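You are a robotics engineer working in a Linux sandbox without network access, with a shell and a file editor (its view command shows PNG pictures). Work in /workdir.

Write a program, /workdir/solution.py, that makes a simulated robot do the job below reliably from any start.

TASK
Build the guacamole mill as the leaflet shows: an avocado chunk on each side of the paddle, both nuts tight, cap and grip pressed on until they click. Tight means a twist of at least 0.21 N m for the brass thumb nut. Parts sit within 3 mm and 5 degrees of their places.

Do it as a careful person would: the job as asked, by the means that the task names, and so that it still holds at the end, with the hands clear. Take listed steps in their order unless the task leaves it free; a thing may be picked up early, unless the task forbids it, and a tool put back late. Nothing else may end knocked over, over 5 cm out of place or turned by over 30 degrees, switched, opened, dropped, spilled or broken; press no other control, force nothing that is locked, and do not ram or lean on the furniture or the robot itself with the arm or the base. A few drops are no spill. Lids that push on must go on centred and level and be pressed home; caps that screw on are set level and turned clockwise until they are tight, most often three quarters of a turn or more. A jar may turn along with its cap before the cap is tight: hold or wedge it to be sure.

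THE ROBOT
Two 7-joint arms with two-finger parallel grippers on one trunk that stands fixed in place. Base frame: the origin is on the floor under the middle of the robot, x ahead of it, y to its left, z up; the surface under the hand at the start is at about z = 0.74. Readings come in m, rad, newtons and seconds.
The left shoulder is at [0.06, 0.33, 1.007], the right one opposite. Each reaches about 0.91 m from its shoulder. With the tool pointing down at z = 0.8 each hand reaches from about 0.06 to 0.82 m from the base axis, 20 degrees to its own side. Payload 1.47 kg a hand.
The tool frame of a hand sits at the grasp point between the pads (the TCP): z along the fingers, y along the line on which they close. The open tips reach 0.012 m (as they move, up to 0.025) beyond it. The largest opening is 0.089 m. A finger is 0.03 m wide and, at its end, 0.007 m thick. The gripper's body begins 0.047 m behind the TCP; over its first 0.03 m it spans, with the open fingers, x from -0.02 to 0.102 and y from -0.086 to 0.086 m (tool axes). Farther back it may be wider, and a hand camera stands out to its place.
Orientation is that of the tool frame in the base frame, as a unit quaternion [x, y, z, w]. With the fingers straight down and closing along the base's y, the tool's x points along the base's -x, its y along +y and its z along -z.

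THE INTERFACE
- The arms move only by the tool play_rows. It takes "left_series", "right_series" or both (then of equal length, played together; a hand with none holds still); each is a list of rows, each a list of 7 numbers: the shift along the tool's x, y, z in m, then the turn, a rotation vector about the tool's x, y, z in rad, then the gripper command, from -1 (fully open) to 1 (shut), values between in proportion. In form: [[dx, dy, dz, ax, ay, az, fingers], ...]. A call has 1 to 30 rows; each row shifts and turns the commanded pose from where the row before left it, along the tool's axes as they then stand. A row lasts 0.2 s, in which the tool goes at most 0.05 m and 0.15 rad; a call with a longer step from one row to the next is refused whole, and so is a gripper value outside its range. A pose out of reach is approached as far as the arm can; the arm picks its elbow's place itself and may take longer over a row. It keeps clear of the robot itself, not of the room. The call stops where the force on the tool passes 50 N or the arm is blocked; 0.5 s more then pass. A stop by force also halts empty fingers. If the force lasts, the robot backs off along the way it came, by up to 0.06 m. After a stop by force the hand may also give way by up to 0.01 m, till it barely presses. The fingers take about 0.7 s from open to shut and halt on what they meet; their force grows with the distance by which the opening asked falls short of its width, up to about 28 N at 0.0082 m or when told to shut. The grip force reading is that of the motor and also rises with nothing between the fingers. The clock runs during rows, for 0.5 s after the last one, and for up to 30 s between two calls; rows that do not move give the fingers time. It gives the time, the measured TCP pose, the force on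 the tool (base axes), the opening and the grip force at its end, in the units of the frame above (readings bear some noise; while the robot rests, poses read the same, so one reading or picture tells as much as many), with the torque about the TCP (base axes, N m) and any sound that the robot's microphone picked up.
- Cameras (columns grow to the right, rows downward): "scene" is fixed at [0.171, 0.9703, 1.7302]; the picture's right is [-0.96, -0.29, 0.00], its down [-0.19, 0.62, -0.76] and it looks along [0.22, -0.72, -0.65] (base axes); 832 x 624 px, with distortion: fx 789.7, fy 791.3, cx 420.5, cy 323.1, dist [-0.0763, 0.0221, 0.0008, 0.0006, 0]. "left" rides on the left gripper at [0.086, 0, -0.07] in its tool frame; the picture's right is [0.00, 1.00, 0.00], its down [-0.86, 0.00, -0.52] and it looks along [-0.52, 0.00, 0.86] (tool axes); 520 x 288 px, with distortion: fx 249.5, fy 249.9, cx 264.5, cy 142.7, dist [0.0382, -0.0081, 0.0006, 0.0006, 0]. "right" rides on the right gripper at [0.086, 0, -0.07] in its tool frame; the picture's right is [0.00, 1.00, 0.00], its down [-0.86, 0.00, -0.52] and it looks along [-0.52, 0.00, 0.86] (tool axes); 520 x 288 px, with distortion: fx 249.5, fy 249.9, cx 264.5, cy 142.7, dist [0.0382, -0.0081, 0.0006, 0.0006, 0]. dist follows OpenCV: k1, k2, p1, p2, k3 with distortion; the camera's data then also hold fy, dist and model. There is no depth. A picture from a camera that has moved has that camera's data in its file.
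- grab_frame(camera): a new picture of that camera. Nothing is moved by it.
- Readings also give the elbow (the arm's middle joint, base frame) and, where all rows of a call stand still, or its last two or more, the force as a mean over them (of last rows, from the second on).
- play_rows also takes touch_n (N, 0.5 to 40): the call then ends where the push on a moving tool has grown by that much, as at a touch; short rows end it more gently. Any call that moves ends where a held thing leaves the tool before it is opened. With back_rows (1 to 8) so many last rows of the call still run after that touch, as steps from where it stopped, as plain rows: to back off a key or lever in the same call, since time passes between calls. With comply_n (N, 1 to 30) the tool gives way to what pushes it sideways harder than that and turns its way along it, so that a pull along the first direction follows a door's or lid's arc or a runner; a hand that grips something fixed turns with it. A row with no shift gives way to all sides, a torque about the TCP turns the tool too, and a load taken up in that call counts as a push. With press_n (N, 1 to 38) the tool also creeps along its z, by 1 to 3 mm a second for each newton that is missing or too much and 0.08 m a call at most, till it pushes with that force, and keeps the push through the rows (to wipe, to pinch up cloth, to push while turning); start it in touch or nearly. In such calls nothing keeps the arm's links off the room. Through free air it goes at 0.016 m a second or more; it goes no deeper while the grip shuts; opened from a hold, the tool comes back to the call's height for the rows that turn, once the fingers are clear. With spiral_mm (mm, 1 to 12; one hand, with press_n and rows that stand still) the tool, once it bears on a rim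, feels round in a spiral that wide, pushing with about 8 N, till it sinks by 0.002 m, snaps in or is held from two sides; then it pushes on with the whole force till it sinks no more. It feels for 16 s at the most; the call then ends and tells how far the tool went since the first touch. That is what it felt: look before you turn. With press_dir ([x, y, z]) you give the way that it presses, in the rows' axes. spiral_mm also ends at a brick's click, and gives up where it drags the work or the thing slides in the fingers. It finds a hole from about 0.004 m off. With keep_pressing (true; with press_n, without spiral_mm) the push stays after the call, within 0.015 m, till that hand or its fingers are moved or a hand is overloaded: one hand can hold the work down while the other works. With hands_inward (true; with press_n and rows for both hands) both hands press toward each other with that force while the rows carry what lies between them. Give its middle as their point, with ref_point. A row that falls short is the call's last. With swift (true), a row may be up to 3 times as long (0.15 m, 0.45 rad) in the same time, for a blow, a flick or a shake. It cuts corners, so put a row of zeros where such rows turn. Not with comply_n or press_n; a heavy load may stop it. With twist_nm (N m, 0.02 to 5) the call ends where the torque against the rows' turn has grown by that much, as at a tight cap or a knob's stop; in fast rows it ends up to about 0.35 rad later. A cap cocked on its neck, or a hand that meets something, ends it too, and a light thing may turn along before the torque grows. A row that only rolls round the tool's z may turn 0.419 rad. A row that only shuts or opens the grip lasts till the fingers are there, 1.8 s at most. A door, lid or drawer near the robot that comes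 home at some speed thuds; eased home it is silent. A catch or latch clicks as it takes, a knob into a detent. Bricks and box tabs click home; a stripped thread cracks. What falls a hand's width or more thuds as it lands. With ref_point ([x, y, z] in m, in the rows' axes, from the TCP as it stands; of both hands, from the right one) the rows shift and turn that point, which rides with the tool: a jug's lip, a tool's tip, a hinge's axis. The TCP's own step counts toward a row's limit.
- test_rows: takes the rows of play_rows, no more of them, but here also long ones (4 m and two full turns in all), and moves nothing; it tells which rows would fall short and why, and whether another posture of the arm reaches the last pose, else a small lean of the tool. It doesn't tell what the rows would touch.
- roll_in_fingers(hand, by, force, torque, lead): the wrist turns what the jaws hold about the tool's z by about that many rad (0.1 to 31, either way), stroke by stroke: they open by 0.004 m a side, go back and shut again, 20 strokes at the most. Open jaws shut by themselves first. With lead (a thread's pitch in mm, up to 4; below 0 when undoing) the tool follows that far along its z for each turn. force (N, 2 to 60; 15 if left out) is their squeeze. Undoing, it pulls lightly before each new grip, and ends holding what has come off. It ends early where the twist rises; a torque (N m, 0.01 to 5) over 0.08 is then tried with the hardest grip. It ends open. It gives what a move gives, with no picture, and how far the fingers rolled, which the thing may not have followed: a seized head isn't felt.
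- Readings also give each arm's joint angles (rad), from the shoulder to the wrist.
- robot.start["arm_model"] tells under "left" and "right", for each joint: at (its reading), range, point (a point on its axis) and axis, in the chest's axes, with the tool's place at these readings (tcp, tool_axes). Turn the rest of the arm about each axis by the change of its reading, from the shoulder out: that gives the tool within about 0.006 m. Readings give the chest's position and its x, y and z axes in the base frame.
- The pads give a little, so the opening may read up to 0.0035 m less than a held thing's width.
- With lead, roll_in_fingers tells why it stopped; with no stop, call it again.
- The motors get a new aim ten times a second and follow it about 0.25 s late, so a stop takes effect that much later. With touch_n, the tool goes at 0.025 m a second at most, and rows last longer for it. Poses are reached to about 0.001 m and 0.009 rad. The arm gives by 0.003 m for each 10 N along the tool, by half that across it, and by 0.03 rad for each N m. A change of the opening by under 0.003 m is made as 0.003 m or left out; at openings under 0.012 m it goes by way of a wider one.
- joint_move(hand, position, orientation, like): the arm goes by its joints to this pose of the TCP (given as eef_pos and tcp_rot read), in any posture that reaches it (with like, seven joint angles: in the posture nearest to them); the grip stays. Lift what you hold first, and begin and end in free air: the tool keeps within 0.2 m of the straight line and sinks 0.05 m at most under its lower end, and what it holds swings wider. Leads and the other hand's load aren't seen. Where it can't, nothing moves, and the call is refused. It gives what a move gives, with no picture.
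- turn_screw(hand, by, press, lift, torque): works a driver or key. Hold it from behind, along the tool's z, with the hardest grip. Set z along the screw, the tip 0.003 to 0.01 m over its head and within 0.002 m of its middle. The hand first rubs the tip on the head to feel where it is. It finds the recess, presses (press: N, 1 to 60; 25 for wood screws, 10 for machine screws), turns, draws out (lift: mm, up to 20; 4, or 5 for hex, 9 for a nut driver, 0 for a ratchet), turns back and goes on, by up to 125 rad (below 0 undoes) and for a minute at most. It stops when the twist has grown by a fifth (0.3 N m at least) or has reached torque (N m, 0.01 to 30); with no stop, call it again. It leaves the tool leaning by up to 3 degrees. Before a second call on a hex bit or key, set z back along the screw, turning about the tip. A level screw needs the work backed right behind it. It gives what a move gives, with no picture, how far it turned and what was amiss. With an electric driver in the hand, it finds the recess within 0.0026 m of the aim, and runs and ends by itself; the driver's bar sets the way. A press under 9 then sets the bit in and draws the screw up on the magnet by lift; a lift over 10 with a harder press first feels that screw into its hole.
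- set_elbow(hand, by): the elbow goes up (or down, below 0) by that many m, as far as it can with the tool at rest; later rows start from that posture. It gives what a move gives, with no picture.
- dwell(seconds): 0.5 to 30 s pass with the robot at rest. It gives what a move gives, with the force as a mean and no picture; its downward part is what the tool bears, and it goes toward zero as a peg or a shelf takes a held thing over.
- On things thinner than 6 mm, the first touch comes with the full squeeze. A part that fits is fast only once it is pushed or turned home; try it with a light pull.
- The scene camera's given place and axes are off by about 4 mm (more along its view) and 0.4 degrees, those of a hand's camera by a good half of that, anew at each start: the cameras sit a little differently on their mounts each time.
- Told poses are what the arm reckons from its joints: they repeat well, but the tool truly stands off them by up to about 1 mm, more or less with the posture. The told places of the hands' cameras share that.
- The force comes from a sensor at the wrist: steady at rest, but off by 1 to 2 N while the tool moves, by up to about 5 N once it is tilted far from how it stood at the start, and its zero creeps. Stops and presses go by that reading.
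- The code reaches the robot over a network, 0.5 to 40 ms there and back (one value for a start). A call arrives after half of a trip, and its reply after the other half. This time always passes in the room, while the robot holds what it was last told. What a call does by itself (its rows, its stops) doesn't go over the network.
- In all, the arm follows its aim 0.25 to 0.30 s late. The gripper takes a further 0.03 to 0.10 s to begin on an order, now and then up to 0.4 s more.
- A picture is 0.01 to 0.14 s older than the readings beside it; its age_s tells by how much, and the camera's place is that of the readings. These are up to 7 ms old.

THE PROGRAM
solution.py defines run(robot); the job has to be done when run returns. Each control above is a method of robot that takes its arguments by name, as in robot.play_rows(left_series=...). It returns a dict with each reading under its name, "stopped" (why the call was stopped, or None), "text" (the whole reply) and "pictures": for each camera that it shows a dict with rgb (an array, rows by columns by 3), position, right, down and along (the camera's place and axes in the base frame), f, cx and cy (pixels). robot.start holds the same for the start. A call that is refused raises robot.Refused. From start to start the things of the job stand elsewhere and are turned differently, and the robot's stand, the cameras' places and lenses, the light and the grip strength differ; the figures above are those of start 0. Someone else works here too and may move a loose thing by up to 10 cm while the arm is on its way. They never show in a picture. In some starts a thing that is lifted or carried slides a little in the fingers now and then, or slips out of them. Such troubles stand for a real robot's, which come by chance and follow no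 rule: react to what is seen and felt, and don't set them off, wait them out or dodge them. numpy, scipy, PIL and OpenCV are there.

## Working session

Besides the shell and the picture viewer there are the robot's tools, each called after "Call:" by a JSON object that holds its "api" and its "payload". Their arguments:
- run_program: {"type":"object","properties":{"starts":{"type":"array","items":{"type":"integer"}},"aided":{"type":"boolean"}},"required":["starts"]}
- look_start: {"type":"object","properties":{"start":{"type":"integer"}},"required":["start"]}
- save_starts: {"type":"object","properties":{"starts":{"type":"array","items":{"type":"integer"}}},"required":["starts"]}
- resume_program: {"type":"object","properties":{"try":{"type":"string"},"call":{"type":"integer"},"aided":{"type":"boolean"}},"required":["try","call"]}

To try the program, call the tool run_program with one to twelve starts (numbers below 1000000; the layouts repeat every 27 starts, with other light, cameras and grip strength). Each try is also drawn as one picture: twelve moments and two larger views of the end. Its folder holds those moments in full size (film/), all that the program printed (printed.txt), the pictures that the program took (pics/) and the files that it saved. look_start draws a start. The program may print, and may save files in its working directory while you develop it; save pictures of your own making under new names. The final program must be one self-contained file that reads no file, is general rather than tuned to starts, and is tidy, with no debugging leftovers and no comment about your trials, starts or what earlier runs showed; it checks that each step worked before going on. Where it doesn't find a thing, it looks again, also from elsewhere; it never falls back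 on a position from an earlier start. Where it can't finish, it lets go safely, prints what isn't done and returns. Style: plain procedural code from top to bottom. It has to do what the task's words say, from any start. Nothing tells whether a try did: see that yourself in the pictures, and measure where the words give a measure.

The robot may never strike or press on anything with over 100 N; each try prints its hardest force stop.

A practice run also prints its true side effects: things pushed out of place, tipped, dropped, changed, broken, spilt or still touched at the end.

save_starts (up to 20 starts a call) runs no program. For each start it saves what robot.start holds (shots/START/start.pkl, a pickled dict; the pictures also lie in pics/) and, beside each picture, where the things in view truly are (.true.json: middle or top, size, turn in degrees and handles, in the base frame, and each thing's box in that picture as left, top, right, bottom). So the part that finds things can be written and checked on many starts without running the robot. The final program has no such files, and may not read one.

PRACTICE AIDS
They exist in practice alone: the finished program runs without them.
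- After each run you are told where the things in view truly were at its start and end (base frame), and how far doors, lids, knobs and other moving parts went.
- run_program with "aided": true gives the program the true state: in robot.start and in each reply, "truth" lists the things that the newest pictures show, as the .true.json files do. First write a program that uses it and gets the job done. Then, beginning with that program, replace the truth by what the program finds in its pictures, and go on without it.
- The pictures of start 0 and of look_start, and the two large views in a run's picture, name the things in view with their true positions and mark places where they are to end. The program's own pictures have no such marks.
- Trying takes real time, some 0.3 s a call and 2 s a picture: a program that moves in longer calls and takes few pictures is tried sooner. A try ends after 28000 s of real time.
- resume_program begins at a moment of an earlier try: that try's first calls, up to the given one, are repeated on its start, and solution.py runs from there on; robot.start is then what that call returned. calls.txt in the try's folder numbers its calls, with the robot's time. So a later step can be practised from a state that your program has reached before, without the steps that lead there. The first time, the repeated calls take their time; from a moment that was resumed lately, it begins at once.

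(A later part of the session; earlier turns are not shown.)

View /workdir/m.png

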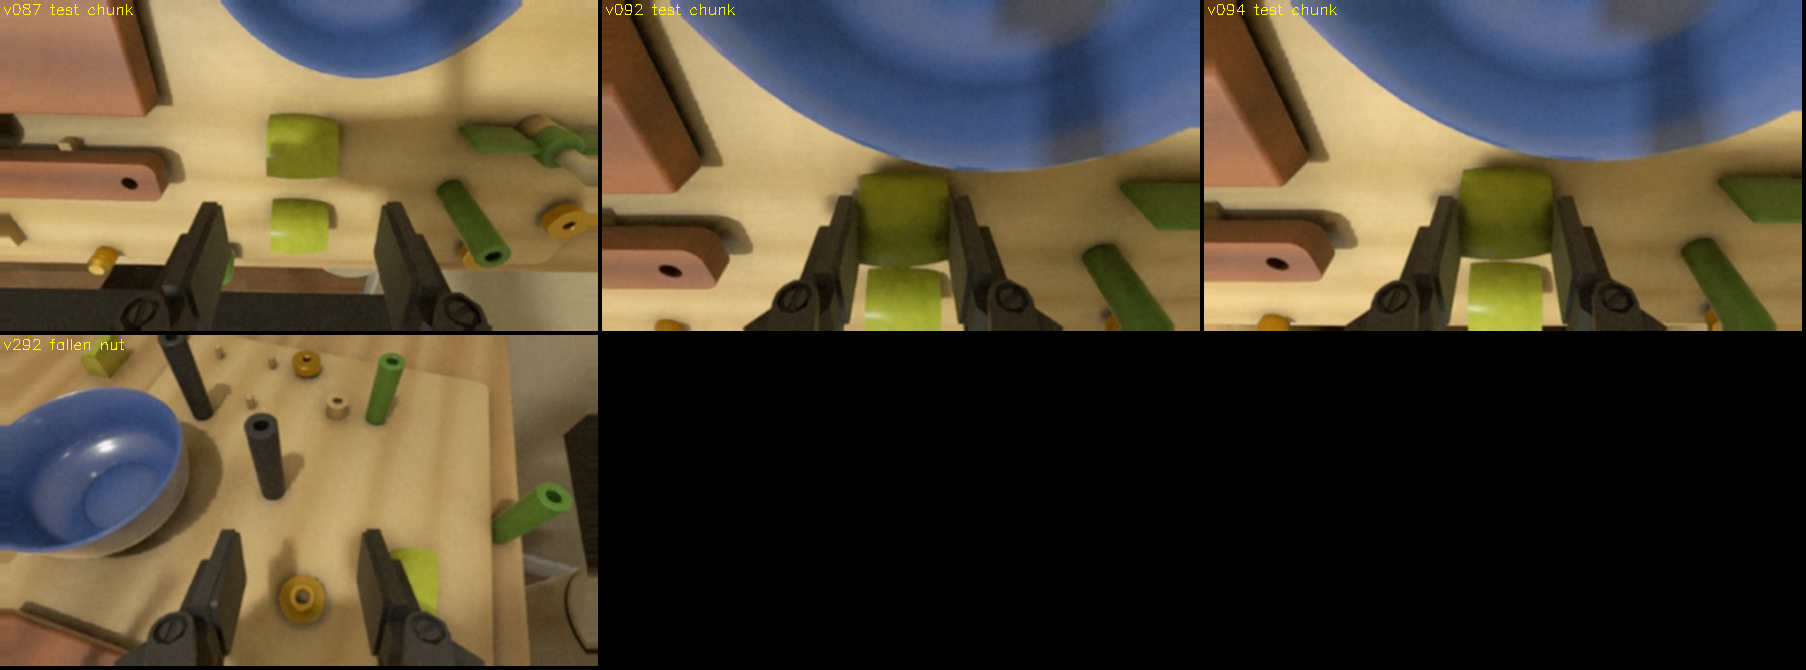

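```bash
cd /workdir/dev; wc -l *.py; cat 10_head.py 20_camera.py 30_arms.py
```

```text
   100 10_head.py
   123 20_camera.py
   156 30_arms.py
   119 40_parts.py
   336 50_seeing.py
   193 60_routes.py
   126 62_survey.py
   110 64_grips.py
   138 66_seats.py
   583 70_steps.py
   154 75_job.py
     8 addbat.py
    29 bench.py
    48 dbg.py
    98 dry.py
    15 e1.py
    52 e2.py
    16 e3.py
    18 e4.py
    32 e5.py
    80 fingers.py
    16 geo.py
    40 kin.py
    43 lib0.py
    27 lib1.py
    11 mont.py
    12 moved.py
    42 plantest.py
     2 sub.py
    29 t1.py
    21 t2.py
    21 t3.py
   125 tool.py
    60 x_drop.py
    10 x_survey.py
    10 z.py
  3003 total
"""Builds the guacamole mill in the leaflet's order, by sight and by touch."""

import collections
import functools

import cv2
import numpy as np
from scipy.spatial import ConvexHull, cKDTree
from scipy.spatial.transform import Rotation

MM = 0.001
X, Y, Z = np.eye(3)
HANDS = ('right', 'left')
SHOULDERS = {'right': (0.06, -0.33), 'left': (0.06, 0.33)}
STATE = {}


class Setback(Exception):
    """A step did not go as planned."""


# ---------------------------------------------------------------- geometry

def unit(v):
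    return np.asarray(v, float) / max(np.linalg.norm(v), 1e-12)


def turn(vector):
    """Rotation matrix of a rotation vector."""
    return cv2.Rodrigues(np.array(vector, float))[0]


def turn_of(matrix):
    """Rotation vector of a rotation matrix."""
    return Rotation.from_matrix(matrix[:3, :3]).as_rotvec()


def frame(place=(0, 0, 0), axes=None):
    pose = np.eye(4)
    pose[:3, 3] = place
    if axes is not None:
        pose[:3, :3] = axes
    return pose


def inverse(pose):
    return np.linalg.inv(pose)


def apply(pose, points):
    return np.asarray(points, float) @ pose[:3, :3].T + pose[:3, 3]


def shifted(pose, by):
    return frame(pose[:3, 3] + by, pose[:3, :3])


def swing(start, end):
    """The smallest rotation that takes one direction to another."""
    start, end = unit(start), unit(end)
    axis = np.cross(start, end)
    if np.linalg.norm(axis) < 1e-9:
        axis = np.cross(start, X if abs(start[0]) < 0.9 else Y)
    return turn(unit(axis) * np.arccos(np.clip(start @ end, -1, 1)))


def lean_of(pose):
    """Angle between a thing's own z and the vertical, in degrees."""
    return np.degrees(np.arccos(np.clip(pose[2, 2], -1, 1)))


def heading_of(pose):
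    level = swing(pose[:3, 2], Z) @ pose[:3, :3]
    return np.arctan2(level[1, 0], level[0, 0])


def wrap(angle, period=2 * np.pi):
    return (angle + period / 2) % period - period / 2


def circle(radius, z, x=0.0, y=0.0):
    count = int(np.clip(1300 * radius, 16, 72))
    angle = (np.arange(count) + 0.5) * 2 * np.pi / count
    return np.c_[x + radius * np.cos(angle), y + radius * np.sin(angle), np.full(count, float(z))]


def lathe(*profile, x=0.0, y=0.0):
    """Points on a turned shape, from (radius, height) pairs; all in mm."""
    rings = [np.linspace(a, b, int(np.hypot(*np.subtract(a, b)) / 5) + 2) for a, b in zip(profile, profile[1:])]
    return np.vstack([circle(radius * MM, z * MM, x * MM, y * MM) for radius, z in np.vstack(rings or profile)])


def slab(width, length, low, high, corner=0.0, y=0.0, spacing=5):
    """Points in a plate with rounded corners and its length along y; all in mm."""
    grid = np.meshgrid(*[np.linspace(a, b, int((b - a) / spacing) + 2) for a, b in
                         ((-width / 2, width / 2), (-length / 2, length / 2), (low, high))])
    points = np.stack(grid, -1).reshape(-1, 3)
    beyond = points - np.clip(points, *np.outer([-1, 1], [width / 2 - corner, length / 2 - corner, np.inf]))
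    points -= beyond * np.maximum(0, 1 - corner / (np.linalg.norm(beyond, axis=1)[:, None] + 1e-9))
    return (points + Y * y) * MM

# ---------------------------------------------------------------- the hand cameras

CAMERA_DIP = 0.5435
CAMERA_MOUNT = frame([0.086, 0, -0.07], turn(-Y * CAMERA_DIP) @ turn(Z * np.pi / 2))
FULL_OPENING = 0.089
# Straight stretches of the outline of one fully open finger, in the tool's axes.
FINGER_EDGES = MM * np.array([
    [[15.0, -51.6, 11.54], [15.0, -47.6, 11.54]], [[9.0, -44.4, 11.15], [-11.0, -44.4, 11.09]],
    [[-13.88, -44.4, 7.0], [-13.99, -44.4, -12.0]], [[15.0, -52.3, -1.0], [15.0, -52.3, 8.0]],
    [[15.0, -53.28, -22.0], [15.0, -53.23, -8.0]]])


def tip_reach(opening):
    """How far the finger tips reach beyond the TCP at an opening."""
    return np.sqrt(0.055 ** 2 - (opening / 2 - 0.009) ** 2) - 0.0305


def make_view(hand, picture, opening, mount):
    """A picture freed of its distortion, with the poses of its tool and its camera."""
    lens = np.array([[picture['f'], 0, picture['cx']], [0, picture['fy'], picture['cy']], [0, 0, 1]])
    maps = cv2.initUndistortRectifyMap(lens, np.array(picture['dist'], float), None, lens,
                                       picture['rgb'].shape[1::-1], cv2.CV_32FC1)
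    image = cv2.remap(picture['rgb'].astype(np.float32), *maps, cv2.INTER_CUBIC, borderMode=cv2.BORDER_REPLICATE)
    axes = Rotation.from_matrix(np.array([picture['right'], picture['down'], picture['along']]).T).as_matrix()
    tool = frame(picture['position'], axes) @ inverse(CAMERA_MOUNT)
    return {'image': cv2.GaussianBlur(np.maximum(image, 0), (0, 0), 0.7), 'lens': lens, 'tool': tool,
            'eye': tool @ mount, 'hand': hand, 'opening': opening, 'maps': {}}


def project(view, points):
    local = (np.asarray(points, float) - view['eye'][:3, 3]) @ view['eye'][:3, :3]
    return local[..., :2] / np.maximum(local[..., 2:], 0.01) * np.diag(view['lens'])[:2] + view['lens'][:2, 2]


def rays(view, pixels):
    flat = (np.asarray(pixels, float) - view['lens'][:2, 2]) / np.diag(view['lens'])[:2]
    return np.concatenate([flat, np.ones_like(flat[..., :1])], -1) @ view['eye'][:3, :3].T


def on_level(view, pixels, z):
    """Where the rays of pixels meet the level plane at height z."""
    way = rays(view, pixels)
    return view['eye'][:3, 3] + way * (z - view['eye'][2, 3]) / np.minimum(way[..., 2:], -1e-6)


def sample(image, pixels):
    pixels = np.asarray(pixels, np.float32)
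    return cv2.remap(image, pixels[..., 0], pixels[..., 1], cv2.INTER_LINEAR, borderMode=cv2.BORDER_REPLICATE)


def visible(view, points, margin=1.2 * MM):
    """Which points lie inside the picture and not behind a finger."""
    pixels = project(view, points)
    height, width = view['image'].shape[:2]
    seen = (pixels > 5).all(1) & (pixels < [width - 6, height - 6]).all(1)
    to_tool = inverse(view['tool'])
    eye = apply(to_tool, view['eye'][:3, 3])
    way = apply(to_tool, points) - eye + 1e-9
    for low, high in finger_boxes(view['opening']):
        a, b = (low - margin - eye) / way, (high + margin - eye) / way
        enter, leave = np.minimum(a, b).max(1), np.maximum(a, b).min(1)
        seen &= (enter > leave) | (enter > 1)
    return seen


def finger_boxes(opening):
    """Both fingers as boxes (low corner, high corner) in the tool's axes."""
    half, tip = opening / 2, tip_reach(opening)
    one = np.array([[[-0.015, half, tip - 0.011], [0.015, half + 0.0075, tip]],
                    [[-0.016, half, tip - 0.045], [0.016, half + 0.0135, tip - 0.011]],
                    [[-0.013, half - 0.001, -0.06], [0.013, half + 0.028, tip - 0.041]]])
    return np.concatenate([one, np.sort(one * [1, -1, 1], axis=1)])


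def find_edges(view, pixels, normals, reach, likeness):
    """Along each outward normal: the offset of the edge at which likeness falls, and its strength."""
    steps = np.arange(-reach - 3, reach + 3.01, 0.5)
    line = pixels[:, None] + steps[None, :, None] * normals[:, None]
    colour = sample(view['image'], line)
    slope = np.linalg.norm(colour[:, 3:] - colour[:, :-3], axis=2)
    like = sample(likeness, line)
    fall = np.maximum(like[:, :-7] - like[:, 7:], 0)
    slope, middle = slope[:, 2:-2], steps[:-7] + 1.75
    peak = np.zeros(slope.shape, bool)
    peak[:, 1:-1] = (slope[:, 1:-1] >= slope[:, :-2]) & (slope[:, 1:-1] >= slope[:, 2:])
    score = peak * fall * np.minimum(slope / 10, 1) * np.exp(-0.5 * (middle / (reach + 1)) ** 2)
    best, row = np.clip(score.argmax(1), 1, slope.shape[1] - 2), np.arange(len(pixels))
    before, at, after = slope[row, best - 1], slope[row, best], slope[row, best + 1]
    fine = np.clip((before - after) / (2 * (before - 2 * at + after) - 1e-6), -0.5, 0.5)
    return middle[best] + 0.5 * fine, score[row, best]


def edge_rows(view, spots, pixels, normals, reach, likeness):
    """For spots on an outline: their place, their edge's offset for a shift along each axis, its offset and strength."""
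    slopes = [((project(view, spots + 1e-4 * axis) - pixels) * normals).sum(1) / 1e-4 for axis in np.eye(3)]
    return np.c_[spots, np.transpose(slopes), np.transpose(find_edges(view, pixels, normals, reach, likeness))]


def finger_rows(view, reach):
    """The edge rows of the fully open fingers."""
    ends = apply(view['tool'], np.concatenate([FINGER_EDGES, FINGER_EDGES[:, ::-1] * [1, -1, 1]]))
    spots = np.linspace(ends[:, 0], ends[:, 1], 8).reshape(-1, 3)
    pixels = project(view, spots)
    normals = (project(view, spots + 0.01 * np.tile(ends[:, 1] - ends[:, 0], (8, 1))) - pixels)[:, ::-1] * [1, -1]
    normals /= np.linalg.norm(normals, axis=1)[:, None]
    return edge_rows(view, spots, pixels, normals, reach, -np.log(view['image'].mean(2) + 10))


def effect_on(rows, centre, axes):
    """How the offsets of edge rows change with a shift along some axes and a turn about them."""
    return np.c_[rows[:, 3:6] @ axes, np.cross(rows[:, :3] - centre, rows[:, 3:6]) @ axes]


def robust_step(change, offsets, weights, spread, so_far, reach):
    """Least squares step that explains the edge offsets, with strays weighed down and a prior."""
    step = np.zeros(len(spread))
    for scale in np.maximum([reach / 2, reach / 4, reach / 8, reach / 8], 0.4):
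        weight = weights / (1 + ((offsets - change @ step) / scale) ** 2) ** 1.5 / 0.3 ** 2
        normal = change.T @ (change * weight[:, None]) + np.diag(spread ** -2.0)
        step = np.linalg.solve(normal, change.T @ (weight * offsets) - so_far / spread ** 2)
    return step, offsets - change @ step



# ---------------------------------------------------------------- the arms

def command(name, **arguments):
    """Calls one of the robot's controls and keeps its readings."""
    try:
        reply = getattr(STATE['robot'], name)(**arguments)
    except STATE['robot'].Refused as refusal:
        raise Setback(f'the robot refused a call: {refusal}') from refusal
    STATE['readings'].update(reply)
    STATE['heard'] += reply.get('heard') or ''
    return reply


def reading(hand, name):
    return np.array(STATE['readings'][f'{hand}_{name}'], float)


def tool_pose(hand):
    return frame(reading(hand, 'eef_pos'), Rotation.from_quat(reading(hand, 'tcp_rot')).as_matrix())


def pointing_down(heading, pitch=0.0):
    """Tool axes with the camera toward a heading; a pitch tips the fingers to the camera's side."""
    return turn(Z * heading) @ np.diag([1.0, -1, -1]) @ turn(Y * pitch)


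def arm_frames(hand, angles):
    """For rows of joint angles: the tool's poses, and each joint's point and axis."""
    model = {key: np.array(value, float) for key, value in STATE['robot'].start['arm_model'][hand].items()}
    axes = np.tile(np.eye(3), (len(angles), 1, 1))
    shift = np.tile(np.array(STATE['robot'].start['chest position'], float), (len(angles), 1))
    points, directions = [], []
    for point, axis, change in zip(model['point'], model['axis'], (angles - model['at']).T):
        points.append(axes @ point + shift)
        directions.append(axes @ axis)
        axes = axes @ Rotation.from_rotvec(np.outer(change, unit(axis))).as_matrix()
        shift = points[-1] - axes @ point
    poses = np.tile(np.eye(4), (len(angles), 1, 1))
    poses[:, :3, :3], poses[:, :3, 3] = axes @ model['tool_axes'].T, axes @ model['tcp'] + shift
    return poses, np.stack(points, 1), np.stack(directions, 1)


def postures(hand, goals, near=None):
    """Joint angles, with the elbow up, for many tool poses, and which of them the arm takes with ease."""
    goals = np.array(goals)
    angles = np.zeros((len(goals), 7)) + ([0, 0, 0, 2, 0, 1.2, 0] if near is None else near)
    if near is None:
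        outward = goals[:, :3, 3] - [*SHOULDERS[hand], 0]
        level = goals[:, 2, 2] > -0.1
        angles[level, 4] = 2 * np.sign(np.cross(outward, goals[:, :3, 2])[level, 2]) * (1 if hand == 'right' else -1)
    for count in range(40):
        poses, points, axes = arm_frames(hand, angles)
        twist = Rotation.from_matrix(goals[:, :3, :3] @ poses[:, :3, :3].transpose(0, 2, 1)).as_rotvec()
        miss = np.hstack([goals[:, :3, 3] - poses[:, :3, 3], 0.3 * twist])
        effect = np.concatenate([np.cross(axes, poses[:, None, :3, 3] - points), 0.3 * axes], 2)
        effect[:, 2] = 0
        if count < 6 and near is None:
            effect[:, 4] = 0
        pull = np.linalg.solve(effect.transpose(0, 2, 1) @ effect + 2e-4 * np.eye(6), miss[..., None])
        step = (effect @ pull)[..., 0]
        angles += step / np.maximum(1, np.abs(step / [0.4, 0.4, 1, 0.4, 0.3, 0.4, 1.5]).max(1))[:, None]
        if count > 6 and np.abs(step).max() < 1e-3:
            break
    if near is None:
        angles[:, 6] = wrap(angles[:, 6])
    low, high = np.array([-2.0, -1.8, -3, 0.12, -2.8, -0.5, -3.25]), np.array([2.0, 1.8, 3, 3.1, 2.8, 2.9, 3.25])
    ease = np.linalg.svd(effect, compute_uv=False)[:, 5]
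    good = (np.linalg.norm(miss, axis=1) < MM) & (angles > low).all(1) & (angles < high).all(1)
    return angles, good & (ease > np.where(angles[:, 3] < 0.8, 0.018, 0.028))


def rows_between(start, end, fingers, stride):
    way, spin = end[:3, 3] - start[:3, 3], turn_of(inverse(start) @ end)
    count = int(max(1, np.ceil(np.linalg.norm(way) / stride), np.ceil(np.linalg.norm(spin) / 0.1)))
    return [[*(way / count @ start[:3, :3] @ turn(spin * row / count)).tolist(), *(spin / count).tolist(), fingers]
            for row in range(count)]


def play(hand, rows, **options):
    """Plays rows; returns why they were stopped, or None."""
    for first in range(0, len(rows), 30):
        stopped = command('play_rows', **{f'{hand}_series': rows[first:first + 30]}, **options)['stopped']
        if stopped:
            return stopped
    return None


def note_aim(hand, goal, stopped):
    """Keeps the commanded pose, from which the next rows count."""
    astray = np.linalg.norm(tool_pose(hand)[:3, 3] - goal[:3, 3]) > 0.01
    STATE['aim'][hand] = tool_pose(hand) if stopped or astray else goal


def move(hand, *goals, stride=0.025, **options):
    """Takes the tool in straight lines through some poses; returns why it was stopped, or None."""
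    path = [STATE['aim'][hand], *goals]
    stopped = play(hand, [row for start, end in zip(path, goals)
                          for row in rows_between(start, end, STATE['fingers'][hand], stride)], **options)
    note_aim(hand, goals[-1], stopped)
    return stopped


def go(hand, *goals, **options):
    """A move through free air."""
    stopped = move(hand, *goals, **options)
    if stopped:
        raise Setback(f'the {hand} hand was {stopped}')


def lift(hand, height, stride=0.015):
    go(hand, shifted(STATE['aim'][hand], Z * height), stride=stride)


def stand_still(hand, rows=2, **options):
    """Plays rows that do not move the tool, for what the options do."""
    reply = command('play_rows', **{f'{hand}_series': [[0, 0, 0, 0, 0, 0, STATE['fingers'][hand]]] * rows}, **options)
    STATE['aim'][hand] = tool_pose(hand) if options else STATE['aim'][hand]
    return reply


def set_opening(hand, opening):
    fingers = float(np.clip(1 - 2 * opening / FULL_OPENING, -1, 1))
    if fingers != STATE['fingers'][hand]:
        STATE['fingers'][hand] = fingers
        stand_still(hand, 1)


def swing_to(hand, goal, angles):
    """Takes the tool to a pose by the arm's joints, or, where that is refused, by rows along the same way."""
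    try:
        stopped = command('joint_move', hand=hand, position=goal[:3, 3].tolist(),
                          orientation=Rotation.from_matrix(goal[:3, :3]).as_quat().tolist(),
                          like=np.clip(angles, -2.95, [3.1] * 6 + [2.95]).tolist())['stopped']
        note_aim(hand, goal, stopped)
    except Setback:
        now = reading(hand, 'joint angles')
        path = arm_frames(hand, np.linspace(now, angles, int(np.abs(angles - now).max() / 0.09) + 2))[0]
        stopped = move(hand, *path[1:-1], goal) or STATE['aim'][hand] is not goal and 'short of its goal'
    if stopped:
        raise Setback(f'the {hand} hand was {stopped}')


def look(hand):
    picture = command('grab_frame', camera=hand)['pictures'][hand]
    return make_view(hand, picture, float(reading(hand, 'width')), STATE['mount'][hand])


def get_ready(robot):
    STATE.update(robot=robot, readings=dict(robot.start), aim={}, fingers={}, mount={}, wood={}, parts=[], battens=[],
                 held=None, plan=None, heard='', failed=collections.Counter())
    STATE['least gap'] = 1.5 * MM
    for hand in HANDS:
        STATE['aim'][hand], STATE['fingers'][hand] = tool_pose(hand), -1.0
        STATE['mount'][hand] = calibrate([make_view(hand, robot.start['pictures'][hand], FULL_OPENING, CAMERA_MOUNT)])
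```

```bash
cd /workdir/dev; cat 40_parts.py
```

```text
# ---------------------------------------------------------------- the parts

TABLE_TOP, BOARD_TOP = 0.74, 0.752
ROD_Y, ROD_TOP = 0.092, 0.199
# Some flat parts lie on two battens each: their length and their places along the part (mm).
BATTENS = {'deck': (120, (-71, 71)), 'bridge': (40, (-50, 50)), 'crank': (36, (-66, 3))}
# The bench round the mill, in the axes of its base: the board's corners, the table's near edge and the wall.
BOARD_LOW, BOARD_HIGH = np.array([-0.225, -0.43]), np.array([0.105, 0.43])
TABLE_EDGE, WALL = -0.254, -0.575
WORK_AREA = ((0.12, -0.76), (0.92, 0.6))


def corners(points):
    flat = np.ptp(points[:, 2]) == 0
    return points[ConvexHull(points[:, :2] if flat else points).vertices]


def edge(colour, points, inward=False, within=None):
    """An outline to be seen in pictures: a colour ends at a convex piece, or inward at a hole, within a rim."""
    return {'colour': colour, 'points': corners(points), 'inward': inward, 'within': within}


def describe(colour, solids, edges=None, body=None, holes=(), turns=24, flips=False, rests=(), count=1):
    """A kind of part, with its origin under its middle and its z up as it sits in the mill.

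    Its main colour shows on some convex solids, less some holes. It looks the same in so many turns about z.
    Rests are the leans in degrees and the levels at which it may be found, besides upright on board or table."""
    body = np.vstack(solids) if body is None else np.vstack(body)
    return {'colour': colour, 'solids': [corners(solid) for solid in solids], 'body': body, 'turns': turns,
            'edges': edges or [edge(colour, solid) for solid in solids], 'holes': holes, 'flips': flips,
            'rests': (*rests, (0, BOARD_TOP), (0, TABLE_TOP)), 'count': count, 'height': body[:, 2].max(),
            'middle': (np.vstack(solids).min(0) + np.vstack(solids).max(0)) / 2}


def top_face(points):
    return points[points[:, 2] == points[:, 2].max()]


def spacer(colour, length):
    tube = lathe((10, 0), (10, length))
    return describe(colour, [tube], [edge(colour, tube), *[edge('dark', lathe((4.6, z))) for z in (0, length)]],
                    flips=True, rests=LYING, count=2)


LYING, UPTURNED = [(90, BOARD_TOP), (90, TABLE_TOP)], [(180, BOARD_TOP), (180, TABLE_TOP)]
TIPPED, ON_BATTENS = [(11, TABLE_TOP)], [(0, BOARD_TOP + 9 * MM)]
BASE, RODS = slab(150, 230, 0, 22, corner=3, spacing=9), [lathe((4, 22), (4, 199), y=y) for y in (-92, 92)]
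LEAFLET = apply(frame(axes=turn(Y * 0.63)), slab(2, 420, 0, 325, spacing=12))
BOWL = lathe((30, 0), (30, 4), (37, 7), (48, 14), (55, 22), (60, 35), (62.5, 56))
DECK, DECK_HOLE = slab(144, 224, 0, 12, corner=12), lathe((55, 0), (55, 12))
HOPPER, HOPPER_RIM = lathe((53.5, 0), (53.5, 18), (61, 18), (61, 21), (55, 21), (64, 66)), lathe((61.5, 66))
SIEVE, SIEVE_HUB = lathe((50, 0), (50, 3), (0.1, 3)), lathe((11, 3), (11, 19))
BLADES = [slab(3, 94, 0.5, 27.5), lathe((11, 16), (11, 28))]
SHAFT = [lathe((5, 28), (5, 106)), lathe((4, 106), (4, 118)), lathe((2.4, 118), (2.4, 128))]
CHUNK = MM * np.array([[share * np.cos(a) - 14.5, y, share * np.sin(a)] for y in np.linspace(-21, 21, 8)
                       for share in (0, 15, 29 * np.sqrt(1 - ((y - 7) / 50) ** 2)) for a in np.linspace(0, 1.57, 9)])
BRIDGE = slab(30, 220, 0, 14, corner=8, spacing=3)
CRANK, CRANK_PIN = slab(24, 88, 0, 12, corner=8, y=-31, spacing=3), lathe((4, 12), (4, 32), y=-62)
KEYHOLE, PIN_TOP = top_face(slab(6.2, 8.2, 0, 12)), lathe((2, 32), y=-62)
NUT_HEAD, NUT_COLLAR = lathe((14.7, 5), (14.7, 14)), lathe((8, 0), (8, 5))
KINDS = {
    'base': describe('red', [BASE], [edge('red', slab(150, 230, 1.5, 20, 3)), edge('brass', lathe((40, 24.4))),
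                                     *[edge('steel', rod) for rod in RODS]], [BASE, *RODS], turns=2),
    'leaflet': describe('paper', [LEAFLET], turns=1),
    'bowl': describe('blue', [BOWL], body=[BOWL, BOWL * [0.95, 0.95, 1]], rests=TIPPED),
    'deck': describe('red', [DECK], [edge('lit red', slab(144, 224, 10.4, 10.4, 12)), edge('lit red', top_face(DECK_HOLE), True),
                                     *[edge('lit red', lathe((4.7, 12), y=y), True) for y in (-92, 92)]],
                     [DECK[np.hypot(DECK[:, 0], DECK[:, 1]) > 55 * MM], DECK_HOLE], [DECK_HOLE],
                     turns=2, rests=ON_BATTENS),
    'hopper': describe('tin', [lathe((65.5, 66))],
                       [edge('tin', lathe((64, 66))), edge('tin', HOPPER_RIM, True),
                        edge('tin', lathe((51, 3)), within=HOPPER_RIM), edge('tin', lathe((45, 3)), True, HOPPER_RIM)],
                       [HOPPER, lathe((45, 3), (51, 3), (51, 18), (61.5, 66))], [lathe((60, 66))], rests=TIPPED),
    'sieve': describe('grey', [SIEVE], [edge('grey', SIEVE), edge('brass', SIEVE_HUB), edge('dark', lathe((4.6, 19)))],
                      [SIEVE, SIEVE_HUB], rests=TIPPED),
    'paddle': describe('green', BLADES, [*[edge('green', p) for p in BLADES], *[edge('steel', p) for p in SHAFT]],
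                       BLADES + SHAFT, turns=2),
    'bridge': describe('red', [BRIDGE], [edge('lit red', slab(30, 220, 12.4, 12.4, 8)), edge('lit red', lathe((5.5, 14)), True),
                                         *[edge('lit red', lathe((4.7, 14), y=y), True) for y in (-92, 92)]],
                       turns=2, rests=ON_BATTENS),
    'crank': describe('black', [CRANK], [edge('black', CRANK), edge('lit black', top_face(CRANK)),
                                         edge('dark', KEYHOLE), edge('light', CRANK_PIN)],
                      [CRANK, CRANK_PIN], turns=1, rests=ON_BATTENS),
    'long spacer': spacer('black', 75),
    'short spacer': spacer('green', 60),
    'chunk': describe('avocado', [CHUNK], [edge('yellow', CHUNK)], turns=1, count=2),
    'nut': describe('brass', [NUT_HEAD, NUT_COLLAR],
                    [edge('brass', NUT_HEAD), edge('brass', NUT_COLLAR), *[edge('dark', lathe((4.6, z))) for z in (0, 14)]],
                    rests=[*LYING, *UPTURNED, (30, TABLE_TOP), (55, TABLE_TOP)], count=2),
    'grip': describe('green', [lathe((9, 0), (11.7, 6), (13, 20), (13, 29), (8, 35))], rests=LYING),
    'cap': describe('brass', [lathe((9, 0), (9, 14), (6, 18))], rests=LYING),
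    # Not parts, but the spots by which paddle and crank are measured where they have to meet.
    'shaft': describe('light', [lathe((4.8, 106))], count=0),
    'keyhole': describe('dark', [KEYHOLE], count=0),
}


def off_board(points):
    """How far some points lie beyond the board's edge; before the mill is found, all count as on the board."""
    if 'bench' not in STATE:
        return np.full(np.shape(points)[:-1], -1.0)
    local = apply(inverse(STATE['bench']), points)[..., :2]
    return np.maximum(BOARD_LOW - local, local - BOARD_HIGH).max(-1)


def ground(points):
    """Height of the board or the table under some points."""
    return np.where(off_board(points) < 0, BOARD_TOP, TABLE_TOP)


def middle_of(part):
    return apply(part['pose'], KINDS[part['kind']]['middle'])


def body_of(part):
    return apply(part['pose'], KINDS[part['kind']]['body'])
```

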